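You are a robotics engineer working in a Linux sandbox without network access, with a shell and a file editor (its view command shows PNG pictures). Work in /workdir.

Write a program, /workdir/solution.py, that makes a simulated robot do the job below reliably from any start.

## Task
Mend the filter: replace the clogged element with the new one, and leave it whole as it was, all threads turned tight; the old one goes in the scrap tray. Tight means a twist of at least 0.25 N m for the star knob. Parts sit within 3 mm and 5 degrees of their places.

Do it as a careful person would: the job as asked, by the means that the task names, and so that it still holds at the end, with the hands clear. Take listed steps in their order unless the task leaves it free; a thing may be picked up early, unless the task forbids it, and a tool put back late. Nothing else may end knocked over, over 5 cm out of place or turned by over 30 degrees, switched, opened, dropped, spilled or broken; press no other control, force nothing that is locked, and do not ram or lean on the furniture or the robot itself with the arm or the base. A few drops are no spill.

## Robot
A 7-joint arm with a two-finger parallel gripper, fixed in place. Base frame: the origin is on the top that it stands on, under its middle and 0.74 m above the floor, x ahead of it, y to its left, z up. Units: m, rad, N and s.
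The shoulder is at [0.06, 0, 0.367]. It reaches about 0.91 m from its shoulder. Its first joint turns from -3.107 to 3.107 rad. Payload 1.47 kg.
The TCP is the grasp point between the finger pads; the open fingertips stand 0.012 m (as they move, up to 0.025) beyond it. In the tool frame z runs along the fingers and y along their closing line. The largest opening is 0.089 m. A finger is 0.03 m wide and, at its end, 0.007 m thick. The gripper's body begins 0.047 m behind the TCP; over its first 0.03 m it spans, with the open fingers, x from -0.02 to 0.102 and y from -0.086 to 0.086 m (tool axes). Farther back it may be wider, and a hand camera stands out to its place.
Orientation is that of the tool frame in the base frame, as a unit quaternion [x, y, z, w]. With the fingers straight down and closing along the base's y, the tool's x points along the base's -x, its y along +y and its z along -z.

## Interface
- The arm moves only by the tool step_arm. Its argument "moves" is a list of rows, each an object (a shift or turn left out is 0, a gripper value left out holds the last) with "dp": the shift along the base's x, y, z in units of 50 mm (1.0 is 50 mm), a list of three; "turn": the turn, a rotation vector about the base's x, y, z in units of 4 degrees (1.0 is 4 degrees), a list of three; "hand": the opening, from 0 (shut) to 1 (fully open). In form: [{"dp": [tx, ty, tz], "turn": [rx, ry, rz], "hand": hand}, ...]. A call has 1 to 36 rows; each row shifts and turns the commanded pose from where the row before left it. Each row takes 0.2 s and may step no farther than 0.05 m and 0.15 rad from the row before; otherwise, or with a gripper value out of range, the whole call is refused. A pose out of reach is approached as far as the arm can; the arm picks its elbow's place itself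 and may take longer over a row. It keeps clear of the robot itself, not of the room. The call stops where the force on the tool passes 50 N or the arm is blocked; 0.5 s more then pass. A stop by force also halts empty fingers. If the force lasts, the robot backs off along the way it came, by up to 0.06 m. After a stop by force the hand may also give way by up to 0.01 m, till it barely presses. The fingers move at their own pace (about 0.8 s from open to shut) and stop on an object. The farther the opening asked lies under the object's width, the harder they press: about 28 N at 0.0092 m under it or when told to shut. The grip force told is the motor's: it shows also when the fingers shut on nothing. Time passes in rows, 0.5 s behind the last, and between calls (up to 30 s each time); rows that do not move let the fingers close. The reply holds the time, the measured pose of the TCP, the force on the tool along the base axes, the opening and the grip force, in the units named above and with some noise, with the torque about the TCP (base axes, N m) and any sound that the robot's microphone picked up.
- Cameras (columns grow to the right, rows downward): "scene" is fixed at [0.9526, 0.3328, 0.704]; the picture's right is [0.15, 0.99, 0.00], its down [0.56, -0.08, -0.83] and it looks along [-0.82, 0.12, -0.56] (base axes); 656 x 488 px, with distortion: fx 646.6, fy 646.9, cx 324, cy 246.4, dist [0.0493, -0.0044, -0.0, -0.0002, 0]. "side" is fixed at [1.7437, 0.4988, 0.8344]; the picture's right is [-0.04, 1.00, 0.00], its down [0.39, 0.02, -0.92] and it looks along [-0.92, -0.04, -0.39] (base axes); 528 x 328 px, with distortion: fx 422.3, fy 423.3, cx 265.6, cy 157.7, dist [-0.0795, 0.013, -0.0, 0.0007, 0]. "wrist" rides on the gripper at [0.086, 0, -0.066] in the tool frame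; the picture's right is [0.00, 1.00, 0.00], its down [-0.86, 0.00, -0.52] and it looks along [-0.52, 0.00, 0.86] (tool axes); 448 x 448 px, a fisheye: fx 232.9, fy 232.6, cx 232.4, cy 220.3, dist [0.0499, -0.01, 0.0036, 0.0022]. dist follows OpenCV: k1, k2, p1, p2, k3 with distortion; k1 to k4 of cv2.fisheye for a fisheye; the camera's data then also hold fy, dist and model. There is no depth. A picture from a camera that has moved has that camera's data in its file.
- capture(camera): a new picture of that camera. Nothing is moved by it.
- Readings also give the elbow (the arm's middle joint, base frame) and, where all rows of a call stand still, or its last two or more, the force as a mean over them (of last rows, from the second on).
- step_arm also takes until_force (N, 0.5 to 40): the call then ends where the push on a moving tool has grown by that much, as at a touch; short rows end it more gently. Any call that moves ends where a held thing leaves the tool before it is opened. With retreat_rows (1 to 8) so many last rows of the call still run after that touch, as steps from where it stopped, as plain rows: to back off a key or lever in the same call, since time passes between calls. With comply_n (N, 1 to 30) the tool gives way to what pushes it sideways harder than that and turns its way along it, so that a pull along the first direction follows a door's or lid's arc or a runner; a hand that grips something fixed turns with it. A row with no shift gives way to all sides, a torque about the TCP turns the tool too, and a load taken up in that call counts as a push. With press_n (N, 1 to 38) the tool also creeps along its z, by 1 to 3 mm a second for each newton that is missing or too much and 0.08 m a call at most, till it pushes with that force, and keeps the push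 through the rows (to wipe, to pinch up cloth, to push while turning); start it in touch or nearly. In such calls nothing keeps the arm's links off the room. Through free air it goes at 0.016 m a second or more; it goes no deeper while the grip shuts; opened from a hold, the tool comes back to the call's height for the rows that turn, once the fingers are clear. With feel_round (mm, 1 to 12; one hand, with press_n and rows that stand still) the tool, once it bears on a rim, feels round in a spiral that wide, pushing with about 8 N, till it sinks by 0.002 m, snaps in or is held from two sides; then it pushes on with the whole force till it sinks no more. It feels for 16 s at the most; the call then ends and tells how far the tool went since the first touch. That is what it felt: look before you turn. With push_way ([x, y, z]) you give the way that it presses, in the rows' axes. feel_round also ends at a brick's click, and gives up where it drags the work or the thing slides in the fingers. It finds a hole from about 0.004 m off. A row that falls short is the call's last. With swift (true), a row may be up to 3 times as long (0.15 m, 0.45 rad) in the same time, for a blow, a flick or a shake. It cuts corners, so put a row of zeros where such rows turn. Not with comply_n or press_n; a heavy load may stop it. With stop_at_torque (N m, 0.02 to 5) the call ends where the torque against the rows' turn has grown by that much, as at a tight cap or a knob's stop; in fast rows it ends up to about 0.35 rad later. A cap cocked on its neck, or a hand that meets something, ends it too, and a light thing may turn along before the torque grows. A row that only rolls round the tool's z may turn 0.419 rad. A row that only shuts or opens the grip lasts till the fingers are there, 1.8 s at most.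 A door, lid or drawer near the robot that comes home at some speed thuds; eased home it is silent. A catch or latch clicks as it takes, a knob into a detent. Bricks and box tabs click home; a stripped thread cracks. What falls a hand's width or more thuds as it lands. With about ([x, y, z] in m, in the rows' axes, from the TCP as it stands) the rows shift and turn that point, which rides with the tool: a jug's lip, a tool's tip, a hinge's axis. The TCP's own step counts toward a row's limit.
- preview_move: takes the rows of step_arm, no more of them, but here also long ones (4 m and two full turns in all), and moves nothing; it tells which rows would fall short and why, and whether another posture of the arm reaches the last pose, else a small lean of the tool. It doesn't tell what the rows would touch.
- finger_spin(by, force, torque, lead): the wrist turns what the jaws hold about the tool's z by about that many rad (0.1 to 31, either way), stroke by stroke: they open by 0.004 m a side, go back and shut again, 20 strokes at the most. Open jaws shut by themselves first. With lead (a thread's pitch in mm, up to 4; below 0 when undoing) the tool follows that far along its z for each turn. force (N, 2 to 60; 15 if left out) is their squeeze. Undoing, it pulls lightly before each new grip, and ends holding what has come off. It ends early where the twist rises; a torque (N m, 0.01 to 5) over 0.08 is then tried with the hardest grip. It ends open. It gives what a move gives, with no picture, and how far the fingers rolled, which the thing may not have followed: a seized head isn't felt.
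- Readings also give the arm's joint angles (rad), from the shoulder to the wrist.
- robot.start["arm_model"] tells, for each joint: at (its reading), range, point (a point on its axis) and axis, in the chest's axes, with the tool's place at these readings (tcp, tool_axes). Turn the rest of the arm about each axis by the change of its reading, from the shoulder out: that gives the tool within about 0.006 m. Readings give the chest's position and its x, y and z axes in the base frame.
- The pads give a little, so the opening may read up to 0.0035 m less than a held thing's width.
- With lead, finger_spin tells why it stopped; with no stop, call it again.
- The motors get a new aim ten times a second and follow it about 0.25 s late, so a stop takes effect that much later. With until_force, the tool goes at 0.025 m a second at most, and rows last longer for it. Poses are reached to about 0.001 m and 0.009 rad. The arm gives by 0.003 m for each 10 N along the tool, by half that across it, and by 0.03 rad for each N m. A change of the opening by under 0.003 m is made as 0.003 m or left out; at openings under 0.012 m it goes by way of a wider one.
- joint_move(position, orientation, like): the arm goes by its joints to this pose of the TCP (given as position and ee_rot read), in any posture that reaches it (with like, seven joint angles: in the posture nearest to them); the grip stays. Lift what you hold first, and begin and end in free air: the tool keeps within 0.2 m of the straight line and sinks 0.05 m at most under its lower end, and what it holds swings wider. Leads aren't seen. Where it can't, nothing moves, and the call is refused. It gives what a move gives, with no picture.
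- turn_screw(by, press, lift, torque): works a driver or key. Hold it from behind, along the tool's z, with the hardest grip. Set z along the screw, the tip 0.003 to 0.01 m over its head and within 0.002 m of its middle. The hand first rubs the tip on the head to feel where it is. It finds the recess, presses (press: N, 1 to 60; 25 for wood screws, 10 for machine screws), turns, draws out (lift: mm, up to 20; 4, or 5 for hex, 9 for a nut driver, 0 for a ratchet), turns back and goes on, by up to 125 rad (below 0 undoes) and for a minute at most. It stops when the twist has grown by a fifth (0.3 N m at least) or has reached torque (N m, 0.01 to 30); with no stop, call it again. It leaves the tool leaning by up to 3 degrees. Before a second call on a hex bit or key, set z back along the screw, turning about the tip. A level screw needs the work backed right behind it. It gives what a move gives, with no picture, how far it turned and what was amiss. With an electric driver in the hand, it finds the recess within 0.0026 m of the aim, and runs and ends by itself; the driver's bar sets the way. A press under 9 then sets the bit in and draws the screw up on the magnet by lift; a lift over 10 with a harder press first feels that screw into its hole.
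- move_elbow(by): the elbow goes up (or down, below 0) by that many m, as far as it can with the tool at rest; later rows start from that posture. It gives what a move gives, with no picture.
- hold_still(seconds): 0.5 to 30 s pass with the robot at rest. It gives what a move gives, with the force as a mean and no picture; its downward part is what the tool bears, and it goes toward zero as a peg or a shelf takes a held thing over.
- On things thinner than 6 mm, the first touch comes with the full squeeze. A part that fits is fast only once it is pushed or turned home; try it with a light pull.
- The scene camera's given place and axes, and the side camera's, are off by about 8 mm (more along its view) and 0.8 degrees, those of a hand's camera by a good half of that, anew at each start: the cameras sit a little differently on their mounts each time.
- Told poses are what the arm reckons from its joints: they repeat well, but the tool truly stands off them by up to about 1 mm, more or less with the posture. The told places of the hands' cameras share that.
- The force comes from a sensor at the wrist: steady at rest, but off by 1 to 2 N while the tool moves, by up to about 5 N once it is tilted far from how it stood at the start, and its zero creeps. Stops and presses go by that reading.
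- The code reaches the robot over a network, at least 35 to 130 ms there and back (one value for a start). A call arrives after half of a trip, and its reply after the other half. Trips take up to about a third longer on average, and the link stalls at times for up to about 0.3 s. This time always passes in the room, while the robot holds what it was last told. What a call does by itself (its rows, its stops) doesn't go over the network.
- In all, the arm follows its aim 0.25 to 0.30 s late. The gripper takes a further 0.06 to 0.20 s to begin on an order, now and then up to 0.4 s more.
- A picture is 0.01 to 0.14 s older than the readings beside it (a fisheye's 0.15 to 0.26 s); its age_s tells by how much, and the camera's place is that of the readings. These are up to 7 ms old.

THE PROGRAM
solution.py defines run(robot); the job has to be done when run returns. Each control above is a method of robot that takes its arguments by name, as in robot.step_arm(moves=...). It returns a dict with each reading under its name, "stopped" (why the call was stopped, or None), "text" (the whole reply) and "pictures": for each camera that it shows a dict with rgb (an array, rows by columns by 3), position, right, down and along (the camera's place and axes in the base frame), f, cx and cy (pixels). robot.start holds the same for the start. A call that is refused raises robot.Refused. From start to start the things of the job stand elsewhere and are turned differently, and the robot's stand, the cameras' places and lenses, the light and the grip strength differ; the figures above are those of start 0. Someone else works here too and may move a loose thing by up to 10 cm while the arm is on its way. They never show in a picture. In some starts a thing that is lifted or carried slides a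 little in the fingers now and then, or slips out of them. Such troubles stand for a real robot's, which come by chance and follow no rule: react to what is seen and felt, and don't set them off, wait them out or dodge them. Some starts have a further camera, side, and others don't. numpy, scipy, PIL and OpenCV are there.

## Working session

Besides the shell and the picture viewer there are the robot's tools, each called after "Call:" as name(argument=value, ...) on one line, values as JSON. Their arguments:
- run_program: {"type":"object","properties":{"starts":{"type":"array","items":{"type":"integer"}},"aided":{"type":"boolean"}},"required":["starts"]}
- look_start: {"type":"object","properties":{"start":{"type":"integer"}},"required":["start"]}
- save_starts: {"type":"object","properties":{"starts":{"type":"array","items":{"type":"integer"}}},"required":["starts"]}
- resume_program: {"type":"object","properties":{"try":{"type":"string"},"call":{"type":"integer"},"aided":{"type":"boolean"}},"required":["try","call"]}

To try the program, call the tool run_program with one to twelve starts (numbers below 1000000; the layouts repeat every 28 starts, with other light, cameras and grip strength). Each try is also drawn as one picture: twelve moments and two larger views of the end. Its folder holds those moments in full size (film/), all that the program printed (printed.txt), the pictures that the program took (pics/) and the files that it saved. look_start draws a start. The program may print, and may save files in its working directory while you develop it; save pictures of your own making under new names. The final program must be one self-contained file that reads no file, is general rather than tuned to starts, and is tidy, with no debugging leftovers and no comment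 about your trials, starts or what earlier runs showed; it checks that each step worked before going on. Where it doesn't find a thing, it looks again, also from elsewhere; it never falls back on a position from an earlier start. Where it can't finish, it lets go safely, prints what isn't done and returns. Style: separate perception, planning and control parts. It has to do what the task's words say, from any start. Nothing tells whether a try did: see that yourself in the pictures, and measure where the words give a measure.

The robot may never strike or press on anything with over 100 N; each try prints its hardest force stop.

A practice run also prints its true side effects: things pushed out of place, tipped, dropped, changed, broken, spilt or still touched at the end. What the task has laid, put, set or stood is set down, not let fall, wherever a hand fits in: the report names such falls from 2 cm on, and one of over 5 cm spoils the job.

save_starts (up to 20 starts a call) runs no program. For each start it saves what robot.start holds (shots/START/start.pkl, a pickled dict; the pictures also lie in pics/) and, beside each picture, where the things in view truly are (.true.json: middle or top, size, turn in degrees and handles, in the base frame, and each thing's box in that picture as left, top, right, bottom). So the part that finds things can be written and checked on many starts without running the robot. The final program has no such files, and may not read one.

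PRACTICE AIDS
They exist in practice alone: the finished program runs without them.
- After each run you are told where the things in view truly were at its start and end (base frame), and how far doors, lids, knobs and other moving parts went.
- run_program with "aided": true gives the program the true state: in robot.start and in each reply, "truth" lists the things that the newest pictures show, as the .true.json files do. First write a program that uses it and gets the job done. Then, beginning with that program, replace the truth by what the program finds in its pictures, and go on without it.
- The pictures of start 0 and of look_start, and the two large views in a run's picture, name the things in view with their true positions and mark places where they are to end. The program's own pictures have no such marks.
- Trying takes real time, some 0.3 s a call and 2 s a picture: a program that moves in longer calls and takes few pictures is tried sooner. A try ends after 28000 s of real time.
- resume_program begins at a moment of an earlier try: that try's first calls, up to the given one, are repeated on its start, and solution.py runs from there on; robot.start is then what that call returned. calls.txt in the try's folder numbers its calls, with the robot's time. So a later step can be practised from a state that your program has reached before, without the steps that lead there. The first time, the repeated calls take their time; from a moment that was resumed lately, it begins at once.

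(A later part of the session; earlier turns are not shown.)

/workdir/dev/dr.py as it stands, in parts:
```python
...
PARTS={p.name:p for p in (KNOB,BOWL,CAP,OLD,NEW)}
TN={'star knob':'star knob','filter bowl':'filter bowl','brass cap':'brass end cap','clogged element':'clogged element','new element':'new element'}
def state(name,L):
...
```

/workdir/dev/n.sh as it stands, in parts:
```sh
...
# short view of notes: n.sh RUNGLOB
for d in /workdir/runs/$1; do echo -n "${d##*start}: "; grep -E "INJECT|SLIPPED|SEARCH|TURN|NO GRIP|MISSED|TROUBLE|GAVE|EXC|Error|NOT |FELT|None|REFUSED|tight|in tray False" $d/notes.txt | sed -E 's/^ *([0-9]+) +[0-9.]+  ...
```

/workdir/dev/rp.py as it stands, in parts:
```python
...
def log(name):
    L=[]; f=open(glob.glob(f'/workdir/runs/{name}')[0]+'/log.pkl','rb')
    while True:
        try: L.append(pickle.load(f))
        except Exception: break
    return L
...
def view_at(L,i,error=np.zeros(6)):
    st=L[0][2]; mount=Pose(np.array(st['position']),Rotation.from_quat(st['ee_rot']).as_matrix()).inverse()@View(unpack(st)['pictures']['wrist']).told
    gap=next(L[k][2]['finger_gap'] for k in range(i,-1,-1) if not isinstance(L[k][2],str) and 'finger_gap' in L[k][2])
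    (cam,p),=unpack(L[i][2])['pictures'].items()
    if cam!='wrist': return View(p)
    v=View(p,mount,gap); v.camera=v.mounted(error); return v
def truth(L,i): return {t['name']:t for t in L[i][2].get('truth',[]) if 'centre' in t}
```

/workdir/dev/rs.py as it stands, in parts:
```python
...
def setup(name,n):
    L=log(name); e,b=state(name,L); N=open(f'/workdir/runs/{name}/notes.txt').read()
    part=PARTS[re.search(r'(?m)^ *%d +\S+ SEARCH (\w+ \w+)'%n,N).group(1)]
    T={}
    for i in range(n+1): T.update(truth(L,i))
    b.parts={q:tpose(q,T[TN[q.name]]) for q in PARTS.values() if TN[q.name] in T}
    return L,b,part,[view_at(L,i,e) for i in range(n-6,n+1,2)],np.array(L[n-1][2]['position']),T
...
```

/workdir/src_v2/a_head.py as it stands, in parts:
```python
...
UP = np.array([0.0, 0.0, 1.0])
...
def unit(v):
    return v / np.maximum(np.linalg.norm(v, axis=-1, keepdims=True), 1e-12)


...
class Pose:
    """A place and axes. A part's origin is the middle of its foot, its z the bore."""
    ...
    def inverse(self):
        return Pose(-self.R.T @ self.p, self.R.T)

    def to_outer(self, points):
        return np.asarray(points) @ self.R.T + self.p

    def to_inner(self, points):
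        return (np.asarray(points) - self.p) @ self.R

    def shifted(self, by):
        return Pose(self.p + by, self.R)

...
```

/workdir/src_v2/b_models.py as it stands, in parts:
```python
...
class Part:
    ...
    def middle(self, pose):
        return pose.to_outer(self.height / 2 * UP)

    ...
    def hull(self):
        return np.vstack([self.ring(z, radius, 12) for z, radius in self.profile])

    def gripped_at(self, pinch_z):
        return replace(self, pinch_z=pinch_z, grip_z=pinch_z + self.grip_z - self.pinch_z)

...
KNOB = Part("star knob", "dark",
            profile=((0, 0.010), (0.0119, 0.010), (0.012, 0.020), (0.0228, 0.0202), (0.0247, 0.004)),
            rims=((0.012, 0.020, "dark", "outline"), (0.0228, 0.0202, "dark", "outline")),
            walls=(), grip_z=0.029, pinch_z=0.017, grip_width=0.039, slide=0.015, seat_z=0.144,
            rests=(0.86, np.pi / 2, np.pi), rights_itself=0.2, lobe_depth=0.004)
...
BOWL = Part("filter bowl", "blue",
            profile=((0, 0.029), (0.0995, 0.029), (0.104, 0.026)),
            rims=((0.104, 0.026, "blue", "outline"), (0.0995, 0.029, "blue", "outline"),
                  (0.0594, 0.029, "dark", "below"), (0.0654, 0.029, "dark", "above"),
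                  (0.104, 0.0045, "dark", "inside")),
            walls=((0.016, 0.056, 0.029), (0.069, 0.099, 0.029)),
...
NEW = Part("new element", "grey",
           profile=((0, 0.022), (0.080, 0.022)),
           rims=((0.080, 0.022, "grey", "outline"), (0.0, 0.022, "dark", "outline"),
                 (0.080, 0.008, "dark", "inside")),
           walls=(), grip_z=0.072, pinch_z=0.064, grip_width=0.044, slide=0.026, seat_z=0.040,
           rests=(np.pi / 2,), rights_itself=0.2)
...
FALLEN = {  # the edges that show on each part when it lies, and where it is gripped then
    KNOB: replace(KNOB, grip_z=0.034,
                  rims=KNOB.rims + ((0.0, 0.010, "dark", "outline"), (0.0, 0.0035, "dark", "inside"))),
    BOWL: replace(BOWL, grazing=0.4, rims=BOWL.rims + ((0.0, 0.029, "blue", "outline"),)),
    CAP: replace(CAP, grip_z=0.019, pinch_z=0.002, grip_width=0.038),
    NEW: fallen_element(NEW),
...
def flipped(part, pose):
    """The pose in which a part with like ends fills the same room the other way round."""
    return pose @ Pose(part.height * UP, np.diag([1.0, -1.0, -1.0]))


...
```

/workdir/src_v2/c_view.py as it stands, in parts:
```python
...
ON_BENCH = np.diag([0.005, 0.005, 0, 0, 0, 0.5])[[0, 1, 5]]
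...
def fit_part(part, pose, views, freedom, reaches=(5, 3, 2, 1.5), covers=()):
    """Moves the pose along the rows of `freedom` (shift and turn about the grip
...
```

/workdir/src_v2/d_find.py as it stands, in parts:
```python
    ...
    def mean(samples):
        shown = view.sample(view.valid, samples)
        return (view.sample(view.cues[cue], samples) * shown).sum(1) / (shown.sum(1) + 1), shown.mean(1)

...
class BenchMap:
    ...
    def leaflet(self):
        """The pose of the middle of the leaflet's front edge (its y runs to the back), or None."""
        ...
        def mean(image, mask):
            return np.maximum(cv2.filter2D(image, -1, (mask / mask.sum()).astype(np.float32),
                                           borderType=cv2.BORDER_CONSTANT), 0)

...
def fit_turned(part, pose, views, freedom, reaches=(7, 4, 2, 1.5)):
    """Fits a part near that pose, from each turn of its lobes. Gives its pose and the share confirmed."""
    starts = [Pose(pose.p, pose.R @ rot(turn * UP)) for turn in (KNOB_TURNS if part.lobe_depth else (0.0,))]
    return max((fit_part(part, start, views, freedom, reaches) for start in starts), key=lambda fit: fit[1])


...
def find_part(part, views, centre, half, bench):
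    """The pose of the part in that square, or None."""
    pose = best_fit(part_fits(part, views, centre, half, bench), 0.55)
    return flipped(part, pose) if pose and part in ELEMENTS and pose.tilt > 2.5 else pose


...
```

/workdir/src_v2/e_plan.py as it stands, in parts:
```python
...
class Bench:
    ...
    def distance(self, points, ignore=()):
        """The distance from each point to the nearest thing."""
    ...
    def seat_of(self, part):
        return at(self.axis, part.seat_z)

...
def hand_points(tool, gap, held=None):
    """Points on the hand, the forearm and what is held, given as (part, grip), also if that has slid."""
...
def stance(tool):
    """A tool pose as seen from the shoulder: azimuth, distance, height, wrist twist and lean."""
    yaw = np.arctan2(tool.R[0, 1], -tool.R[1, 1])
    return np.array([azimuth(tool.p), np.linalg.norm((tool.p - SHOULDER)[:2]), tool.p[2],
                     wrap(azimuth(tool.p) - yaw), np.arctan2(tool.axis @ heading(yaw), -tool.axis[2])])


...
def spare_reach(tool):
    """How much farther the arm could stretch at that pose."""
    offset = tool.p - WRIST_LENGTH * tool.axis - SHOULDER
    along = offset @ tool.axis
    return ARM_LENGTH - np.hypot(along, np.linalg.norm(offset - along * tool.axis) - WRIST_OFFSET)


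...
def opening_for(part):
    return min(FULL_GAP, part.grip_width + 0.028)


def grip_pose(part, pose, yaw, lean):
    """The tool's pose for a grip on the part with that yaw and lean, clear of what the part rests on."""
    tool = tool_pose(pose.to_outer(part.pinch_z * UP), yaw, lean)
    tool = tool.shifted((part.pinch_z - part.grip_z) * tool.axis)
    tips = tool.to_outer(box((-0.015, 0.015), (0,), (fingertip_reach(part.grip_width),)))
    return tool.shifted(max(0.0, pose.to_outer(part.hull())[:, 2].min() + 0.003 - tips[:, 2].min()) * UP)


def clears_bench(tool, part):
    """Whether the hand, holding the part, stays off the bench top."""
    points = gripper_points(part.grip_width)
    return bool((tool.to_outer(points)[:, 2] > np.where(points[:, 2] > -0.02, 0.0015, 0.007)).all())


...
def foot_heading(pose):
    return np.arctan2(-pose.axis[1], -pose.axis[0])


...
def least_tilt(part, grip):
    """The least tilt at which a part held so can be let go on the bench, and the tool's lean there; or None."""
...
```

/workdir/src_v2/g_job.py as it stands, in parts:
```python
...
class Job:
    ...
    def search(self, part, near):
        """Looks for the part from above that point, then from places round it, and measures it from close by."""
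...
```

Call:
resume_program(try="runs/029_start148", call=156, aided=true)

```text
start 148: the program ran to its end; ended at 300 s after 1 calls; force stops 0; side effects: none; picture: runs/030_start148/film.png
truly, at the start (base frame, m): new element middle [0.604, 0.392, 0.04], turned 20.0 degrees; filter bowl middle [0.438, 0.41, 0.092], turned 45.0 degrees; star knob middle [0.438, 0.41, 0.156], turned 45.0 degrees; scrap tray top [0.269, 0.269, 0.004], turned 45.0 degrees
truly, at the end (base frame, m): new element middle [0.604, 0.392, 0.04], turned 20.0 degrees; brass end cap middle [0.438, 0.41, 0.13], turned 45.0 degrees; filter bowl middle [0.54, 0.292, 0.029], turned 2.0 degrees; star knob middle [0.678, 0.232, 0.012], turned -160.0 degrees; clogged element middle [0.438, 0.41, 0.08], turned 45.0 degrees; scrap tray top [0.269, 0.269, 0.004], turned 45.0 degrees; scrap tray middle [0.269, 0.269, 0.018], turned 45.0 degrees
[0.401, 1.082, 0.761, 0.468, 2.527, -1.672, -1.354]
0.5 0.36 [0.283, 0.08, 0.284, 1.855, -0.023, 1.206, 0.017] None 299.7
time: 299.7
position: [0.4842, 0.2636, 0.3597]
ee_rot: [0.962, 0.274, 0.001, -0.001]
contact_force: [0.5, 0.0, 0.2]
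torque: [0.0, 0.07, 0.0]
finger_gap: 0.0888
grasp_force: 0.0
joint angles: [0.283, 0.08, 0.284, 1.855, -0.023, 1.206, 0.017]
elbow: [0.127, 0.0348, 0.6549]
chest position: [-0.0001, 0.0, 0.3669]
chest axes: [[1.0, 0.0, 0.0], [0.0, 1.0, 0.0], [0.0, 0.0, 1.0]]
```

```bash
cd /workdir && cat > /tmp/k.py <<'E'
exec(open('/workdir/dev/rs.py').read())
L,b,part,V,place,T=setup('029_start149',189)
pose=find_part(part,V,place,0.3,b); b.parts[part]=pose
print(part.middle(pose),pose.axis,b.leaflet.p,np.degrees(b.leaflet.yaw),b.leaflet.to_inner(pose.to_outer([[0,0,0],[0,0,0.08]])), b.base.to_inner(pose.to_outer([[0,0,0],[0,0,0.08]])))
P=FALLEN[part]
for ps in (pose,flipped(part,pose)):
  for yaw in foot_heading(ps)+np.array([0,np.pi]):
    for lean in np.radians([-30,0,20,35,50,60]):
        g=P.gripped_at(0.04); tool=grip_pose(g,ps,yaw,lean); grip=tool.inverse()@ps
        pts=hand_points(tool,opening_for(part))
        print('tw%.0f ln%.0f'%tuple(np.degrees(stance(tool)[3:])),'reach %.3f %.3f'%(spare_reach(tool),spare_reach(tool.shifted(0.1*UP))),'room %.3f'%b.distance(np.vstack([pts,pts+.03*UP]),ignore=[part]).min(),clears_bench(tool,P),'%.3f'%grip.to_outer(P.hull())[:,2].min(),least_tilt(P,grip) and np.degrees(least_tilt(P,grip)).round())
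cv2.imwrite('/workdir/v.png',np.hstack([v.rgb for v in V[:2]]).astype(np.uint8)[...,::-1])
E
python3 /tmp/k.py
```

```text
[ 0.34 -0.69  0.02] [-0.86 -0.51 -0.04] [ 0.42 -0.66  0.  ] -94.51512388588232 [[ 0.02 -0.05  0.02]
 [ 0.06 -0.11  0.02]] [[-0.07 -0.14  0.02]
 [-0.11 -0.07  0.02]]
tw-99 ln-30 reach -0.023 -0.012 room -0.015 True -0.032 None
tw-99 ln0 reach -0.027 -0.021 room 0.021 True -0.015 [90. -2.]
tw-99 ln20 reach -0.046 -0.039 room 0.021 True -0.025 [90. 18.]
tw-99 ln35 reach -0.068 -0.058 room 0.018 True -0.032 [ 11. -46.]
tw-99 ln50 reach -0.095 -0.081 room 0.012 True -0.036 [  0. -42.]
tw-99 ln60 reach -0.115 -0.096 room 0.009 True -0.038 [  0. -32.]
tw81 ln-30 reach -0.060 -0.052 room 0.018 True -0.030 [ 0. 62.]
tw81 ln0 reach -0.027 -0.021 room 0.022 True -0.015 [90.  2.]
tw81 ln20 reach -0.021 -0.012 room 0.021 True -0.027 [90. 22.]
tw82 ln35 reach -0.025 -0.013 room 0.007 True -0.033 None
tw82 ln50 reach -0.038 -0.021 room -0.047 True -0.037 [90. 52.]
tw82 ln60 reach -0.050 -0.029 room -0.061 True -0.038 [90. 62.]
tw81 ln-30 reach -0.060 -0.052 room 0.018 True -0.030 [ 90. -28.]
tw81 ln0 reach -0.027 -0.021 room 0.022 True -0.015 [90.  2.]
tw81 ln20 reach -0.021 -0.012 room 0.021 True -0.027 [90. 22.]
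tw82 ln35 reach -0.025 -0.013 room 0.007 True -0.033 [ 11. -42.]
tw82 ln50 reach -0.038 -0.021 room -0.047 True -0.037 [  0. -38.]
tw82 ln60 reach -0.050 -0.029 room -0.061 True -0.038 [  0. -28.]
tw-99 ln-30 reach -0.023 -0.012 room -0.015 True -0.032 [ 0. 58.]
tw-99 ln0 reach -0.027 -0.021 room 0.021 True -0.015 [90. -2.]
tw-99 ln20 reach -0.046 -0.039 room 0.021 True -0.025 [90. 18.]
tw-99 ln35 reach -0.068 -0.058 room 0.018 True -0.032 [90. 33.]
tw-99 ln50 reach -0.095 -0.081 room 0.012 True -0.036 [90. 48.]
tw-99 ln60 reach -0.115 -0.096 room 0.009 True -0.038 None
```

View /workdir/v.png

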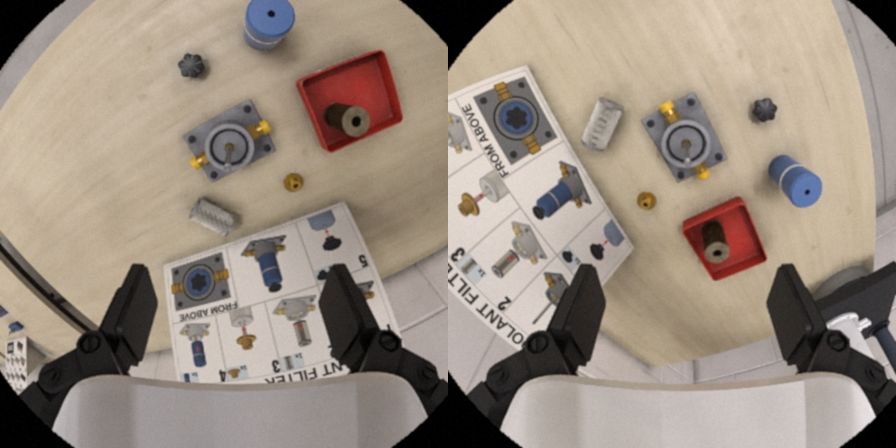

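```bash
cd /workdir && cat dev/ax.py; for d in runs/028_* runs/029_*; do echo "${d##*start}: $(grep -E 'calibrated|undone|seat|FELT|knob down|NOT CAUGHT' $d/notes.txt | sed -E 's/^ *[0-9]+ +[0-9.]+ //; s/(star|filter|brass) //; s/ element//; s/stopped in.*//; s/\[[-0-9. ]+\]$//' | tr '\n' '|' | cut -c1-420)"; done
```

```text
import sys,os,re
exec(open('/workdir/dev/rp.py').read())
for d in sorted(sum((glob.glob('/workdir/runs/'+p) for p in sys.argv[1:]),[])):
    L=log(os.path.basename(d)); N=open(d+'/notes.txt').read()
    cam=np.array([float(x) for x in re.search(r'survey \[(\S+) (\S+)',N).groups()]); n0=int(N.split()[0]); n1=int(re.search(r'(\d+) +\S+ undone',N).group(1))
    def solve(a,b,give):
        A=[];B=[]
        for i in range(a,b):
            n,k,r=L[i]
            if n=='step_arm' and r['grasp_force']>15 and abs(r['finger_gap']-.039)<.002 and 'until_force' not in k and r['position'][2]<0.185:
                y=Rotation.from_quat(r['ee_rot']).as_matrix()[:2,1]; A.append(y); B.append(y@(np.array(r['position'][:2])+give*np.array(r['contact_force'][:2])))
        x,*_=np.linalg.lstsq(np.array(A),np.array(B),rcond=None); return x,np.std(np.array(A)@x-B)
    tr=np.array(truth(L,n0-1)['star knob']['centre'][:2]); out=[d[-3:],'true-cam',(tr-cam)*1e3]
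    x,s=solve(n0,n1-3,0); out+=['undo',(x-cam)*1e3,'%.2f'%(s*1e3)]
    x,s=solve(n0,n1-3,0.0001); out+=[(x-cam)*1e3,'%.2f'%(s*1e3)]
    m=re.search(r'(\d+) +\S+ knob down',N)
    if m:
        a=int(m.group(1)); x,s=solve(a+2,len(L)-8,0.0001); out+=['doup',(x-cam)*1e3,'before',(np.array(L[a-1][2]['position'][:2])-cam)*1e3,'after',(np.array(L[a][2]['position'][:2])-cam)*1e3,L[a][2]['contact_force']]
    print(*out)
140: calibrated [0.2972 0.5522 0.1440] 0.690|undone 9 0.038 |
141: calibrated [0.2302 -0.5491 0.1440] 0.747|undone 9 0.039 |seat new -0.000 [-0.1419 0.2111 -0.0612] |seat cap 0.000 [0.0531 -0.5751 0.1669] |
142: calibrated [0.1811 -0.6005 0.1440] 0.772|undone 9 0.039 |seat new -0.000 [-0.0902 -0.4308 -0.1401] |seat cap -0.001 [0.1240 -0.5252 -0.8014] |seat bowl -0.000 [0.4346 -0.0078 -0.0967] |knob down -0.527 |
143: calibrated [0.6006 0.0802 0.1440] 0.681|undone 9 0.038 |
144: calibrated [0.2313 -0.6008 0.1440] 0.758|undone 9 0.038 |seat new -0.000 [-0.0583 -0.6772 -0.4380] |seat cap 0.000 [0.3150 -0.7308 0.0000] |
145: calibrated [0.4450 -0.2622 0.1440] 0.744|undone 9 0.039 |seat new -0.000 [0.3397 0.1717 -0.1304] |seat cap -0.000 [-0.1865 -0.2658 -0.0744] |seat bowl -0.000 [0.1378 -0.6229 -0.1508] |knob down 0.485 |NOT CAUGHT|knob down 1.385 |
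146: calibrated [0.2261 0.4820 0.1440] 0.713|undone 9 0.039 |undone 2 0.039 |seat new 0.000 [0.2722 0.9978 0.0762] |seat cap 0.012 [0.44 1.02 11.77] |FELT [-0.06 1.92 -0.83] None|seat bowl -0.000 [-0.0731 0.4892 -0.0258] |knob down -0.500 |
147: calibrated [0.5518 -0.2983 0.1440] 0.726|undone 9 0.038 |
148: calibrated [0.4381 0.4111 0.1440] 0.692|undone 9 0.038 |
149: calibrated [0.2308 -0.5993 0.1440] 0.731|undone 9 0.038 |undone 2 0.039 |
150: calibrated [0.1900 0.5161 0.1440] 0.673|undone 9 0.038 |
151: calibrated [0.2303 0.4498 0.1440] 0.767|undone 9 0.039 |undone 3 0.039 |seat new 0.000 [-0.0021 0.8094 0.2041] |seat cap 0.003 [0.24 0.32 2.78] |
152: calibrated [0.5863 -0.2628 0.1440] 0.704|undone 9 0.038 |seat new -0.000 [0.5867 -0.1606 -0.0081] |seat cap 0.011 [0.89 -0.21 10.95] |FELT [2.29 -0.31 -0.75] None|
153: calibrated [0.1263 0.5082 0.1440] 0.738|undone 9 0.039 |seat new -0.000 [-0.0512 -0.3759 -0.0608] |seat cap 0.030 [0.05 -0.25 30.15] |FELT [0.35 -2.55 -0.95] None|seat bowl -0.000 [-0.0919 0.2791 -0.2795] |knob down 1.391 |NOT CAUGHT|knob down 0.291 |
154: calibrated [0.2706 0.5503 0.1440] 0.794|undone 9 0.038 |seat new -0.000 [0.0245 0.3370 -0.2325] |seat cap 0.000 [0.1852 0.6121 0.2000] |seat bowl -0.000 [-0.1525 0.7153 -0.3509] |knob down -0.313 |
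155: calibrated [0.2289 -0.5985 0.1440] 0.742|undone 9 0.038 |seat new -0.000 [-0.1846 0.1807 -0.0653] |seat cap 0.030 [-0.13 0.07 30.00] |FELT [-1.03 1.67 -0.40] |seat bowl 0.010 [-0.40 -0.52 10.22] |FELT [-0.70 1.58 3.52] |knob down 0.300 |NOT CAUGHT|knob down 1.400 |
156: calibrated [0.5100 -0.2694 0.1440] 0.709|undone 10 0.038 |seat new 0.000 [0.1767 -0.4893 0.1713] |seat cap -0.000 [0.7536 -0.0906 -0.2075] |seat bowl -0.000 [0.8294 0.0912 -0.3070] |
157: calibrated [0.5523 -0.2957 0.1440] 0.698|undone 9 0.039 |seat new 0.000 [0.6932 -0.5274 0.2983] |seat cap 0.000 [0.7674 -0.3946 0.0638] |
```

```bash
cd /workdir && cat > dev/ax2.py <<'E'
import sys,os,re
exec(open('/workdir/dev/rp.py').read())
np.set_printoptions(precision=1,suppress=True)
# where the tool stood when a part was truly at a known place
for d in sorted(sum((glob.glob('/workdir/runs/'+p) for p in sys.argv[1:]),[])):
    L=log(os.path.basename(d)); N=open(d+'/notes.txt').read()
    cam=np.array([float(x) for x in re.search(r'survey \[(\S+) (\S+)',N).groups()]); n0=int(N.split()[0])
    tr=np.array(truth(L,n0-1)['star knob']['centre'][:2])
    U=[np.array([float(x) for x in m.groups()]) for m in re.finditer(r'undone \d+ \S+ \[(\S+) (\S+)',N)]
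    out=[d[-3:],'true-cam',(tr-cam)*1e3,'mech-cam',*U]
    for m in re.finditer(r'(\d+) +\S+ (seat \w+ (\w+)|knob down)',N):
        i=int(m.group(1)); r=L[i][2]; j=i
        while j>0 and L[j][2].get('position',[0,0,1])[2]<r['position'][2]+0.03 or 'position' not in L[j][2]: j-=1
        out+=['|',(m.group(3) or 'knob')[:4],(np.array(L[j][2]['position'][:2])-cam)*1e3]
    print(*out)
E
python3 dev/ax2.py '028*' '029*'; sed -n 1,60p dev/rp.py; python3 - <<'E'
exec(open('/workdir/dev/rp.py').read())
L=log('029_start155'); print(L[17][2].get('truth'))
E
```

```text
140 true-cam [-0.2 -0.2] mech-cam [-0.5 -0.4]
141 true-cam [-0.2 -0.9] mech-cam [-0.6 -0.7] | elem [-0.8 -0.3] | cap [-0.5 -0.5]
142 true-cam [-1.1  0.5] mech-cam [-0.5  0.6] | elem [-0.8 -0.3] | cap [-0.3  1.8] | bowl [-0.5  0.3] | knob [-0.5  0.3]
143 true-cam [-0.6 -0.2] mech-cam [-0.7 -0.6]
144 true-cam [-1.3  0.8] mech-cam [-0.8  0.6] | elem [-1.1  1.5] | cap [-0.8  0.8]
145 true-cam [0.  0.2] mech-cam [0.5 0.5] | elem [0.9 1.2] | cap [0.3 0.6] | bowl [1.2 0.1] | knob [ -30.5 -171.2] | knob [ -30.5 -171.2]
146 true-cam [-0.1 -1. ] mech-cam [ 0.3 -1.5] [-0.1  0. ] | elem [ 0.8 -1. ] | cap [ 0.5 -2.5] | bowl [-0.7 -2.7] | knob [  89.2 -148.8]
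147 true-cam [0.2 1.3] mech-cam [0.7 1.1]
148 true-cam [-0.1 -1.1] mech-cam [-0.2 -0.8]
149 true-cam [-0.8 -0.7] mech-cam [-0.4 -0.5] [-0.   0.1]
150 true-cam [ 1.  -0.1] mech-cam [0.5 0.6]
151 true-cam [-0.3  0.2] mech-cam [-0.8  0.6] [ 0.2 -0.4] | elem [-1.1  0.5] | cap [-0.2  0.4]
152 true-cam [0.7 0.8] mech-cam [0.2 1.1] | elem [-0.1  1.5] | cap [-0.8  2.1]
153 true-cam [0.7 0.8] mech-cam [1.  0.9] | elem [0.4 0.4] | cap [0.4 0.4] | bowl [1.7 0.9] | knob [-139.6   60. ] | knob [-139.6   60. ]
154 true-cam [-0.6 -0.3] mech-cam [-0.3 -0.5] | elem [-0.8 -1.3] | cap [-0.1 -0.4] | bowl [-0.3 -0.4] | knob [-0.3 -0.4]
155 true-cam [ 1.1 -1.5] mech-cam [ 0.9 -1. ] | elem [ 0.7 -2.2] | cap [ 0.7 -2.2] | bowl [ 0.8 -0.9] | knob [ 0.8 -0.9] | knob [ 0.8 -0.9]
156 true-cam [-1.   0.4] mech-cam [-0.4  0.8] | elem [ 0.6 -0.3] | cap [-0.3  0.8] | bowl [-0.2  1.3]
157 true-cam [-0.3 -1.3] mech-cam [-0.7 -0.6] | elem [-1.7  0.2] | cap [-0.8 -0.6]
# replay helpers: L=log('012_start1') ; replay(L)
import glob,pickle,json,time,sys
exec(''.join(open(f).read() for f in sorted(glob.glob('/workdir/src/[a-z]_*.py')))+open('/workdir/dev/logger.py').read())
exec(open('/workdir/dev/pl.py').read().split('STS=')[1].split('\n',1)[1])
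np.set_printoptions(precision=2,suppress=True,linewidth=170)
def log(name):
    L=[]; f=open(glob.glob(f'/workdir/runs/{name}')[0]+'/log.pkl','rb')
    while True:
        try: L.append(pickle.load(f))
        except Exception: break
    return L
def unpack(r):
    r=dict(r); r['pictures']={k:dict(v,rgb=cv2.imdecode(v['rgb'],1)) for k,v in r['pictures'].items()}; return r
class End(BaseException): pass
class Fake:
    replay=True
    class Refused(Exception): pass
    def __init__(s,L,upto=None): s.L=L; s.start=unpack(L[0][2]); s.n=0; s.i=0; s.time=0.; s.upto=upto or len(L)-1
    def __getattr__(s,name):
        def call(**kw):
            s.i+=1
            if s.i>s.upto: raise End('end of log')
            n,k,r=s.L[s.i]
            if n!=name: raise End(f'diverged at {s.i}: {name} vs {n}')
            if isinstance(r,str): raise s.Refused(r)
            s.n+=1; s.time=r.get('time',s.time); return unpack(r)
        return call
def job_at(L,upto=None,quiet=False):
    global _ROBOT
    _ROBOT=Fake(L,upto); j=Job(_ROBOT)
    try: j.do()
    except End as e: print(e)
    return j
def view_at(L,i,error=np.zeros(6)):
    st=L[0][2]; mount=Pose(np.array(st['position']),Rotation.from_quat(st['ee_rot']).as_matrix()).inverse()@View(unpack(st)['pictures']['wrist']).told
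    gap=next(L[k][2]['finger_gap'] for k in range(i,-1,-1) if not isinstance(L[k][2],str) and 'finger_gap' in L[k][2])
    (cam,p),=unpack(L[i][2])['pictures'].items()
    if cam!='wrist': return View(p)
    v=View(p,mount,gap); v.camera=v.mounted(error); return v
def truth(L,i): return {t['name']:t for t in L[i][2].get('truth',[]) if 'centre' in t}
[{'name': 'new element', 'centre': [0.119, -0.455, 0.04], 'size': [0.044, 0.044, 0.08], 'yaw': -152.0, 'tilt': 0, 'foot_top_z': [0.0, 0.08]}, {'name': 'filter bowl', 'centre': [0.23, -0.6, 0.092], 'size': [0.058, 0.058, 0.104], 'yaw': -90.0, 'tilt': 0, 'foot_top_z': [0.04, 0.144]}, {'name': 'star knob', 'centre': [0.23, -0.6, 0.156], 'size': [0.04, 0.04, 0.024], 'yaw': -90.0, 'tilt': 0, 'foot_top_z': [0.144, 0.169]}, {'name': 'scrap tray', 'top': [0.25, -0.38, 0.004], 'size': [0.154, 0.124], 'yaw': -90.0}, {'name': 'scrap tray', 'centre': [0.25, -0.38, 0.018], 'size': [0.16, 0.13, 0.035], 'yaw': -90.0, 'tilt': 0, 'foot_top_z': [0.0, 0.035]}, {'name': 'coolant filter leaflet', 'centre': [0.569, -0.572, 0.133], 'size': [0.42, 0.193, 0.265], 'yaw': -78.0, 'tilt': 0, 'foot_top_z': [0.0, 0.265]}]
```

```bash
cd /workdir && cat > dev/lk.py <<'E'
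import sys,os,re
exec(open('/workdir/dev/dr.py').read())
np.set_printoptions(precision=1,suppress=True)
# error of the looks before a grip, along the tool's x (mm)
for d in sorted(sum((glob.glob('/workdir/runs/'+p) for p in sys.argv[1:]),[])):
    L=log(os.path.basename(d)); N=open(d+'/notes.txt').read(); out=[d[-3:]]
    M=list(re.finditer(r'(\d+) +\S+ look (\w+ \w+) \[([^\]]*)\] \[([^\]]*)\]',N))
    for a,b in zip(M,M[1:]):
        if a.group(2)!=b.group(2) or int(b.group(1))-int(a.group(1))>3: continue
        i=int(b.group(1)); name=a.group(2); part=PARTS[name]
        r=L[i+3][2]
        if 'position' not in r or abs(r['finger_gap']-part.grip_width)>0.005: continue
        R=Rotation.from_quat(r['ee_rot']).as_matrix(); x=unit(R[:,0]*[1,1,0])
        d1,d2=(np.array([float(v) for v in m.group(3).split()]) for m in (a,b))
        t=truth(L,i).get(TN[name])
        if not t: continue
        pinch=np.array(r['position'])+(part.grip_z-part.pinch_z)*R[:,2]
        e=(pinch-np.array(t['centre']))@x*1e3
        out+=['| %s grip-true %+.1f look1 %+.1f look2 %+.1f mem-true %+.1f'%(name.split()[1][:4],e,d1@x,d2@x,e-(d1+d2)@x)]
    print(*out)
E
python3 dev/lk.py '023*' '028*' '029*' | sed 's/grip-true/g/g; s/look1/l1/g; s/look2/l2/g; s/mem-true/m/g'
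```

```text
112 | elem g -0.7 l1 +0.4 l2 -0.0 m -1.1 | cap g -0.4 l1 +1.1 l2 -0.2 m -1.4 | bowl g -0.9 l1 +0.7 l2 -0.1 m -1.4 | knob g -0.2 l1 -0.7 l2 -0.3 m +0.7
113 | elem g +1.4 l1 +0.5 l2 +0.3 m +0.6 | cap g +1.6 l1 +0.4 l2 +0.0 m +1.2 | bowl g +1.3 l1 +0.2 l2 -0.0 m +1.2 | knob g +1.4 l1 +1.8 l2 +0.3 m -0.7
114
115 | elem g -0.3 l1 +0.7 l2 +0.1 m -1.1 | cap g -0.3 l1 +0.5 l2 -0.1 m -0.6 | bowl g -1.0 l1 +0.3 l2 -0.1 m -1.2 | knob g -1.4 l1 -1.1 l2 -0.4 m +0.1
116 | elem g -0.6 l1 -0.1 l2 +0.4 m -0.8 | cap g +0.1 l1 +0.2 l2 +0.3 m -0.4 | bowl g +0.5 l1 +0.6 l2 -0.1 m +0.1 | knob g -0.5 l1 -0.5 l2 +0.5 m -0.5
117 | elem g +1.2 l1 -0.2 l2 +0.5 m +1.0 | cap g +0.5 l1 +0.6 l2 -0.4 m +0.3 | bowl g -0.7 l1 -0.5 l2 -0.5 m +0.3 | knob g +0.6 l1 -0.9 l2 +0.4 m +1.1
118 | elem g -0.2 l1 -0.3 l2 +0.5 m -0.4 | cap g +0.2 l1 +0.9 l2 +0.1 m -0.8 | bowl g -1.1 l1 +0.1 l2 -0.1 m -1.1
119 | elem g +0.1 l1 +0.8 l2 +0.1 m -0.8 | cap g +1.6 l1 +1.0 l2 -0.0 m +0.6 | bowl g +0.6 l1 -1.4 l2 -0.1 m +2.1 | knob g +0.6 l1 +0.9 l2 +0.2 m -0.4
120
121 | elem g +1.0 l1 +0.0 l2 +0.2 m +0.8 | cap g +1.2 l1 +0.8 l2 +0.2 m +0.3 | bowl g +0.7 l1 -0.5 l2 +0.3 m +0.9 | knob g +1.6 l1 +2.3 l2 +0.2 m -0.9
122 | elem g -0.4 l1 -0.6 l2 +0.4 m -0.1 | cap g +0.7 l1 +0.8 l2 +0.0 m -0.1 | bowl g +0.1 l1 +0.3 l2 +0.1 m -0.3 | knob g +1.1 l1 -0.7 l2 +0.3 m +1.5
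123 | elem g +1.3 l1 -1.1 l2 +0.0 m +2.4 | cap g +1.6 l1 +1.6 l2 -0.6 m +0.6 | bowl g +0.4 l1 +0.6 l2 -0.2 m +0.1 | knob g +0.7 l1 +0.3 l2 +0.1 m +0.3
140
141 | elem g -1.2 l1 +0.6 l2 -0.4 m -1.4 | cap g -0.6 l1 -0.2 l2 +0.1 m -0.6 | bowl g -1.5 l1 +0.5 l2 -0.6 m -1.3
142 | elem g +1.5 l1 +0.2 l2 -0.0 m +1.3 | elem g +0.6 l1 +0.5 l2 -0.1 m +0.2 | cap g +0.9 l1 +1.5 l2 -0.0 m -0.6 | cap g -0.3 l1 +0.3 l2 -0.4 m -0.2 | bowl g +0.5 l1 +1.9 l2 +0.1 m -1.4 | bowl g +0.0 l1 +0.0 l2 -0.1 m +0.1 | knob g +1.1 l1 -0.1 l2 +0.1 m +1.0
143
144 | elem g +0.8 l1 +0.2 l2 -0.2 m +0.8 | cap g +0.8 l1 +0.0 l2 +0.0 m +0.7 | bowl g +1.1 l1 +0.2 l2 -0.2 m +1.2
145 | cap g +1.1 l1 +0.7 l2 +0.3 m +0.1 | elem g +0.0 l1 +0.9 l2 +0.1 m -1.1 | elem g +0.0 l1 +0.7 l2 -0.1 m -0.6 | cap g -0.2 l1 -0.5 l2 -0.0 m +0.2 | bowl g +0.7 l1 +0.9 l2 +0.1 m -0.3 | knob g +0.8 l1 +0.1 l2 +0.4 m +0.3 | knob g +1.7 l1 +0.1 l2 +0.7 m +0.9
146 | elem g +1.9 l1 -0.1 l2 -0.1 m +2.1 | cap g +1.5 l1 +1.6 l2 -0.4 m +0.3 | cap g +0.7 l1 +0.4 l2 -0.5 m +0.9 | bowl g +0.1 l1 +0.8 l2 -0.2 m -0.4 | knob g +1.1 l1 +1.4 l2 -0.3 m -0.0 | knob g +2.0 l1 -0.1 l2 -0.1 m +2.2
147
148
149 | elem g -0.4 l1 -0.2 l2 -0.1 m -0.1
150
151 | elem g +0.1 l1 +0.0 l2 +0.8 m -0.7 | elem g +0.4 l1 +0.6 l2 +0.2 m -0.4 | elem g +1.4 l1 -0.4 l2 +0.5 m +1.3 | cap g +0.5 l1 +0.5 l2 +0.2 m -0.2 | bowl g +0.4 l1 +0.1 l2 +0.0 m +0.3
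152 | elem g +0.2 l1 +0.2 l2 +0.5 m -0.5 | cap g +1.4 l1 +1.4 l2 +0.1 m -0.1 | cap g +0.6 l1 +0.6 l2 -0.0 m +0.1 | bowl g -0.5 l1 +1.1 l2 -0.3 m -1.3
153 | elem g -1.0 l1 +0.6 l2 -0.1 m -1.4 | elem g -0.1 l1 +0.6 l2 -0.2 m -0.5 | cap g -0.1 l1 -0.4 l2 -0.2 m +0.6 | bowl g -0.0 l1 -0.5 l2 +0.3 m +0.2 | bowl g -0.8 l1 +0.4 l2 -0.3 m -0.9 | knob g +0.4 l1 +0.6 l2 -0.2 m -0.1 | knob g -0.4 l1 +0.2 l2 +0.3 m -0.9
154 | knob g +0.9 l1 +0.7 l2 -0.7 m +0.9 | elem g +1.3 l1 +1.1 l2 -0.2 m +0.4 | elem g +0.7 l1 +0.3 l2 +0.2 m +0.2 | cap g +1.5 l1 +0.5 l2 +0.3 m +0.7 | bowl g +0.3 l1 +1.2 l2 -0.2 m -0.8 | knob g -0.1 l1 +0.0 l2 -0.2 m +0.1
155 | elem g -1.4 l1 +0.4 l2 -0.2 m -1.6 | cap g -0.6 l1 -0.8 l2 +0.1 m +0.1 | bowl g -2.4 l1 -0.2 l2 +0.1 m -2.3 | knob g -1.1 l1 +0.1 l2 -0.0 m -1.2
156 | cap g +1.6 l1 +0.6 l2 +0.3 m +0.6 | elem g +1.4 l1 +0.0 l2 +0.3 m +1.0 | elem g +2.5 l1 +0.3 l2 +0.2 m +2.0 | cap g +1.4 l1 -0.4 l2 -0.0 m +1.8 | cap g +1.9 l1 +0.1 l2 +0.1 m +1.7 | bowl g +1.6 l1 +1.2 l2 +0.3 m +0.1 | bowl g +1.3 l1 +0.2 l2 -0.2 m +1.3 | knob g +1.5 l1 +1.4 l2 -0.2 m +0.3
157 | elem g +0.4 l1 +0.1 l2 -0.3 m +0.6 | elem g +0.6 l1 +0.2 l2 -0.1 m +0.5 | elem g +0.7 l1 +0.1 l2 +0.4 m +0.2 | cap g +1.0 l1 +5.6 l2 +0.0 m -4.6 | cap g +0.5 l1 +0.3 l2 +0.2 m -0.0 | bowl g -0.6 l1 +0.3 l2 -0.1 m -0.8
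```

```bash
cd /workdir && cat > dev/lk2.py <<'E'
import sys,os,re
exec(open('/workdir/dev/dr.py').read())
np.set_printoptions(precision=1,suppress=True)
for d in sorted(sum((glob.glob('/workdir/runs/'+p) for p in sys.argv[1:]),[])):
    name=os.path.basename(d); L=log(name); e,b=state(name,L)
    W=[i for i in range(len(L)) if L[i][0]=='capture' and L[i][1]['camera']=='wrist'][:8]; V=[view_at(L,i,e) for i in W]
    out=[d[-3:],'e',e[:3]*1e3,np.degrees(e[3:])]
    kn,_=fit_turned(KNOB,Pose(b.seat_of(KNOB)),V,ON_BENCH)
    for part,pose,cov in ((KNOB,kn,()),(BOWL,Pose(b.seat_of(BOWL)),[(KNOB,kn)])):
        for vs in (V[:4],V[4:]):
            E=[(fit_part(part,pose,[v],ON_BENCH,covers=cov)[0].p-pose.p)@v.tool.R[:,:2]*1e3 for v in vs]; out+=[np.mean(E,0)]
    tr=np.array(truth(L,W[3])['new element']['centre'])*[1,1,0]
    E=[(fit_part(NEW,Pose(tr),[v],ON_BENCH)) for v in V[:4]]
    out+=['new',np.mean([(p.p-tr)@v.tool.R[:,:2]*1e3 for (p,s),v in zip(E,V) if s>0.4],0)]
    # heights by touch
    N=open(d+'/notes.txt').read(); out+=['stand',np.array([float(x)*1e3 for x in re.findall(r'stand \w+ \w+ (\S+)',N) if x!='None'][:4]),'probe',re.findall(r'probe \w+ \w+ (\S+)',N)]
    print(*out)
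E
python3 dev/lk2.py '029*15[2-7]' '028*14[1256]'
```

```text
141 e [ 2.6 -4.9  5.1] [-0.4  0.3  0.1] [0.2 0.1] [0.1 0.2] [ 0.9 -0. ] [-0.1  0. ] new [0.3 0.2] stand [ 1. -0. -0.  0.] probe ['-0.100', '0.000']
142 e [ 3.5  0.8 -0.8] [-0.4  0.5  0.2] [ 0.1 -0.1] [0.1 0.1] [ 0.4 -0.1] [-0.1  0. ] new [0.3 0.1] stand [-0.  0. -0. -0.] probe ['0.100', '0.000', '0.100', '0.200']
145 e [ 3.9 -0.2 -1.2] [0.5 0.4 0.1] [-0.3 -0.1] [ 0.4 -0.1] [ 0.  -0.1] [0.1 0. ] new [-0.6  0.1] stand [-1.  2. -0. -0.] probe ['-0.000', '0.200', '-0.100', '-0.100']
146 e [1.6 2.  0.5] [-0.6  0.1  0. ] [0.  0.1] [ 0.1 -0. ] [ 0.9 -0. ] [-0.3 -0. ] new [0.3 0.1] stand [ 1.  0. -0. -0.] probe ['0.300', '0.200', '0.200', '0.100']
152 e [2.5 3.7 0.7] [ 0.1  0.2 -0.1] [-0.1 -0. ] [0.3 0. ] [0.3 0.1] [ 0. -0.] new [-0.3  0. ] stand [ 0. -1.  1. -0.] probe ['0.400', '0.200']
153 e [-0.2 -3.  -3.6] [-0.3 -0.  -0.2] [0.1 0.1] [ 0.3 -0. ] [0.4 0.1] [-0.2  0. ] new [0.2 0. ] stand [-1.  1. -0.  0.] probe ['0.300', '0.300', '0.400', '0.300']
154 e [-1.8 -2.3  1.9] [-0.2  0.   0.1] [ 0.1 -0. ] [ 0.1 -0.1] [ 0.5 -0. ] [-0.   0.1] new [-0.   0.1] stand [-0.  0.  2.  0.] probe ['0.300', '0.200', '0.500', '0.100']
155 e [2.  5.  0.7] [-0.4  0.1  0.1] [-0.2 -0.1] [ 0.2 -0. ] [ 0.7 -0.1] [0. 0.] new [-0.3  0.1] stand [2. 2. 0. 4.] probe ['0.300', '0.000', '0.300', '0.000']
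156 e [ 1.9 -0.4  4.9] [-0.3  0.6  0.1] [-0.1 -0.1] [-0.2  0.1] [ 0.6 -0.1] [-0.2  0.1] new [-0.6 -0. ] stand [-1. -0. -0. -0.] probe ['0.700', '0.500', '0.700']
157 e [-3.1  4.2 -2.6] [-0.1 -0.2 -0.1] [-0.3  0.2] [0.2 0. ] [0.3 0.1] [-0. -0.] new [-1.   0.7] stand [-0.  0.  2.  0.] probe ['-0.400', '-0.200']
```

```bash
cd /workdir && sed -n 4,40p runs/029_start151/notes.txt | cut -c1-150; cat > /tmp/k.py <<'E'
exec(open('/workdir/dev/dr.py').read())
L=log('029_start151'); e,b=state('029_start151',L); rows=[]
for i,cue in ((109,'wood'),(130,'wood'),(157,'red'),(194,'red')):
    v=view_at(L,i,e); rows.append(np.vstack([v.rgb,np.repeat(v.cues[cue][...,None]*255*v.valid[...,None],3,-1)]))
cv2.imwrite('/workdir/v.png',cv2.resize(np.hstack(rows).astype(np.uint8),None,fx=.75,fy=.75,interpolation=cv2.INTER_AREA)[...,::-1])
E
python3 /tmp/k.py
```

```text
 74 124.4 INJECT star knob travel 0 22
 77 127.6 SLIPPED star knob [0.2225 0.4506 0.2423]
 87 143.3 SEARCH star knob [0.2300 0.4498 0.1646] 0.159
105 194.7 undone 3 0.039 [0.1938 -0.3830 0.0000]
109 201.5 NOT BARE
112 203.6 NOT BARE
115 205.6 NOT BARE
121 213.0 stand star knob 0.002 [-0.0005 0.2370]
130 233.7 NOT BARE
136 241.7 stand filter bowl 0.001 [0.0096 -0.2827]
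148 261.8 stand brass cap -0.000 [29.99 -0.09]
157 282.9 NOT BARE
163 291.6 stand clogged element 0.000 [-29.98 0.07]
184 324.4 SEARCH clogged element [0.3318 0.4403 0.0400] 0.000
186 331.5 look clogged element [-0.2018 -0.1369 -0.0000] [-75.00 0.00]
188 333.6 look clogged element [-0.5389 0.5332 0.0000] [-75.00 0.00]
194 343.3 NOT BARE
200 352.0 stand clogged element -0.000 [-30.02 0.26]
221 384.8 SEARCH clogged element [0.3311 0.4391 0.0400] 0.000
223 392.4 look clogged element [-0.5315 0.3033 0.0000] [-75.00 0.00]
225 394.5 look clogged element [-0.1955 0.0925 0.0000] [-75.00 0.00]
234 410.3 stand clogged element 0.000 [0.0000 0.0000]
245 425.5 in tray True [-0.00 -0.92 4.00]
247 432.8 look new element [-0.2831 -0.3277 0.0000] [0.0000 0.0000]
249 434.7 look new element [0.8198 0.0948 -0.0000] [0.0000 0.0000]
256 452.7 seat new element 0.000 [-0.0021 0.8094 0.2041] [0.0128 0.0092]
261 461.6 probe new element 0.400
264 465.3 look brass cap [1.01 -0.19 -0.02] [30.00 0.00]
266 467.2 look brass cap [0.1264 0.1948 0.0000] [30.00 0.00]
273 480.4 seat brass cap 0.003 [0.24 0.32 2.78] [0.0004 -0.1026]
278 488.3 probe brass cap 0.400
281 491.4 look filter bowl [0.6921 0.0165 -0.0977] [0.0274 0.0000]
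283 493.4 look filter bowl [-0.0438 0.0230 -0.0000] [0.0000 0.0000]
287 501.2 INJECT filter bowl travel 8 11
290 504.5 SLIPPED filter bowl [0.2296 0.4501 0.3156]
299 516.3 SEARCH filter bowl None None
309 535.4 SEARCH filter bowl None None
```

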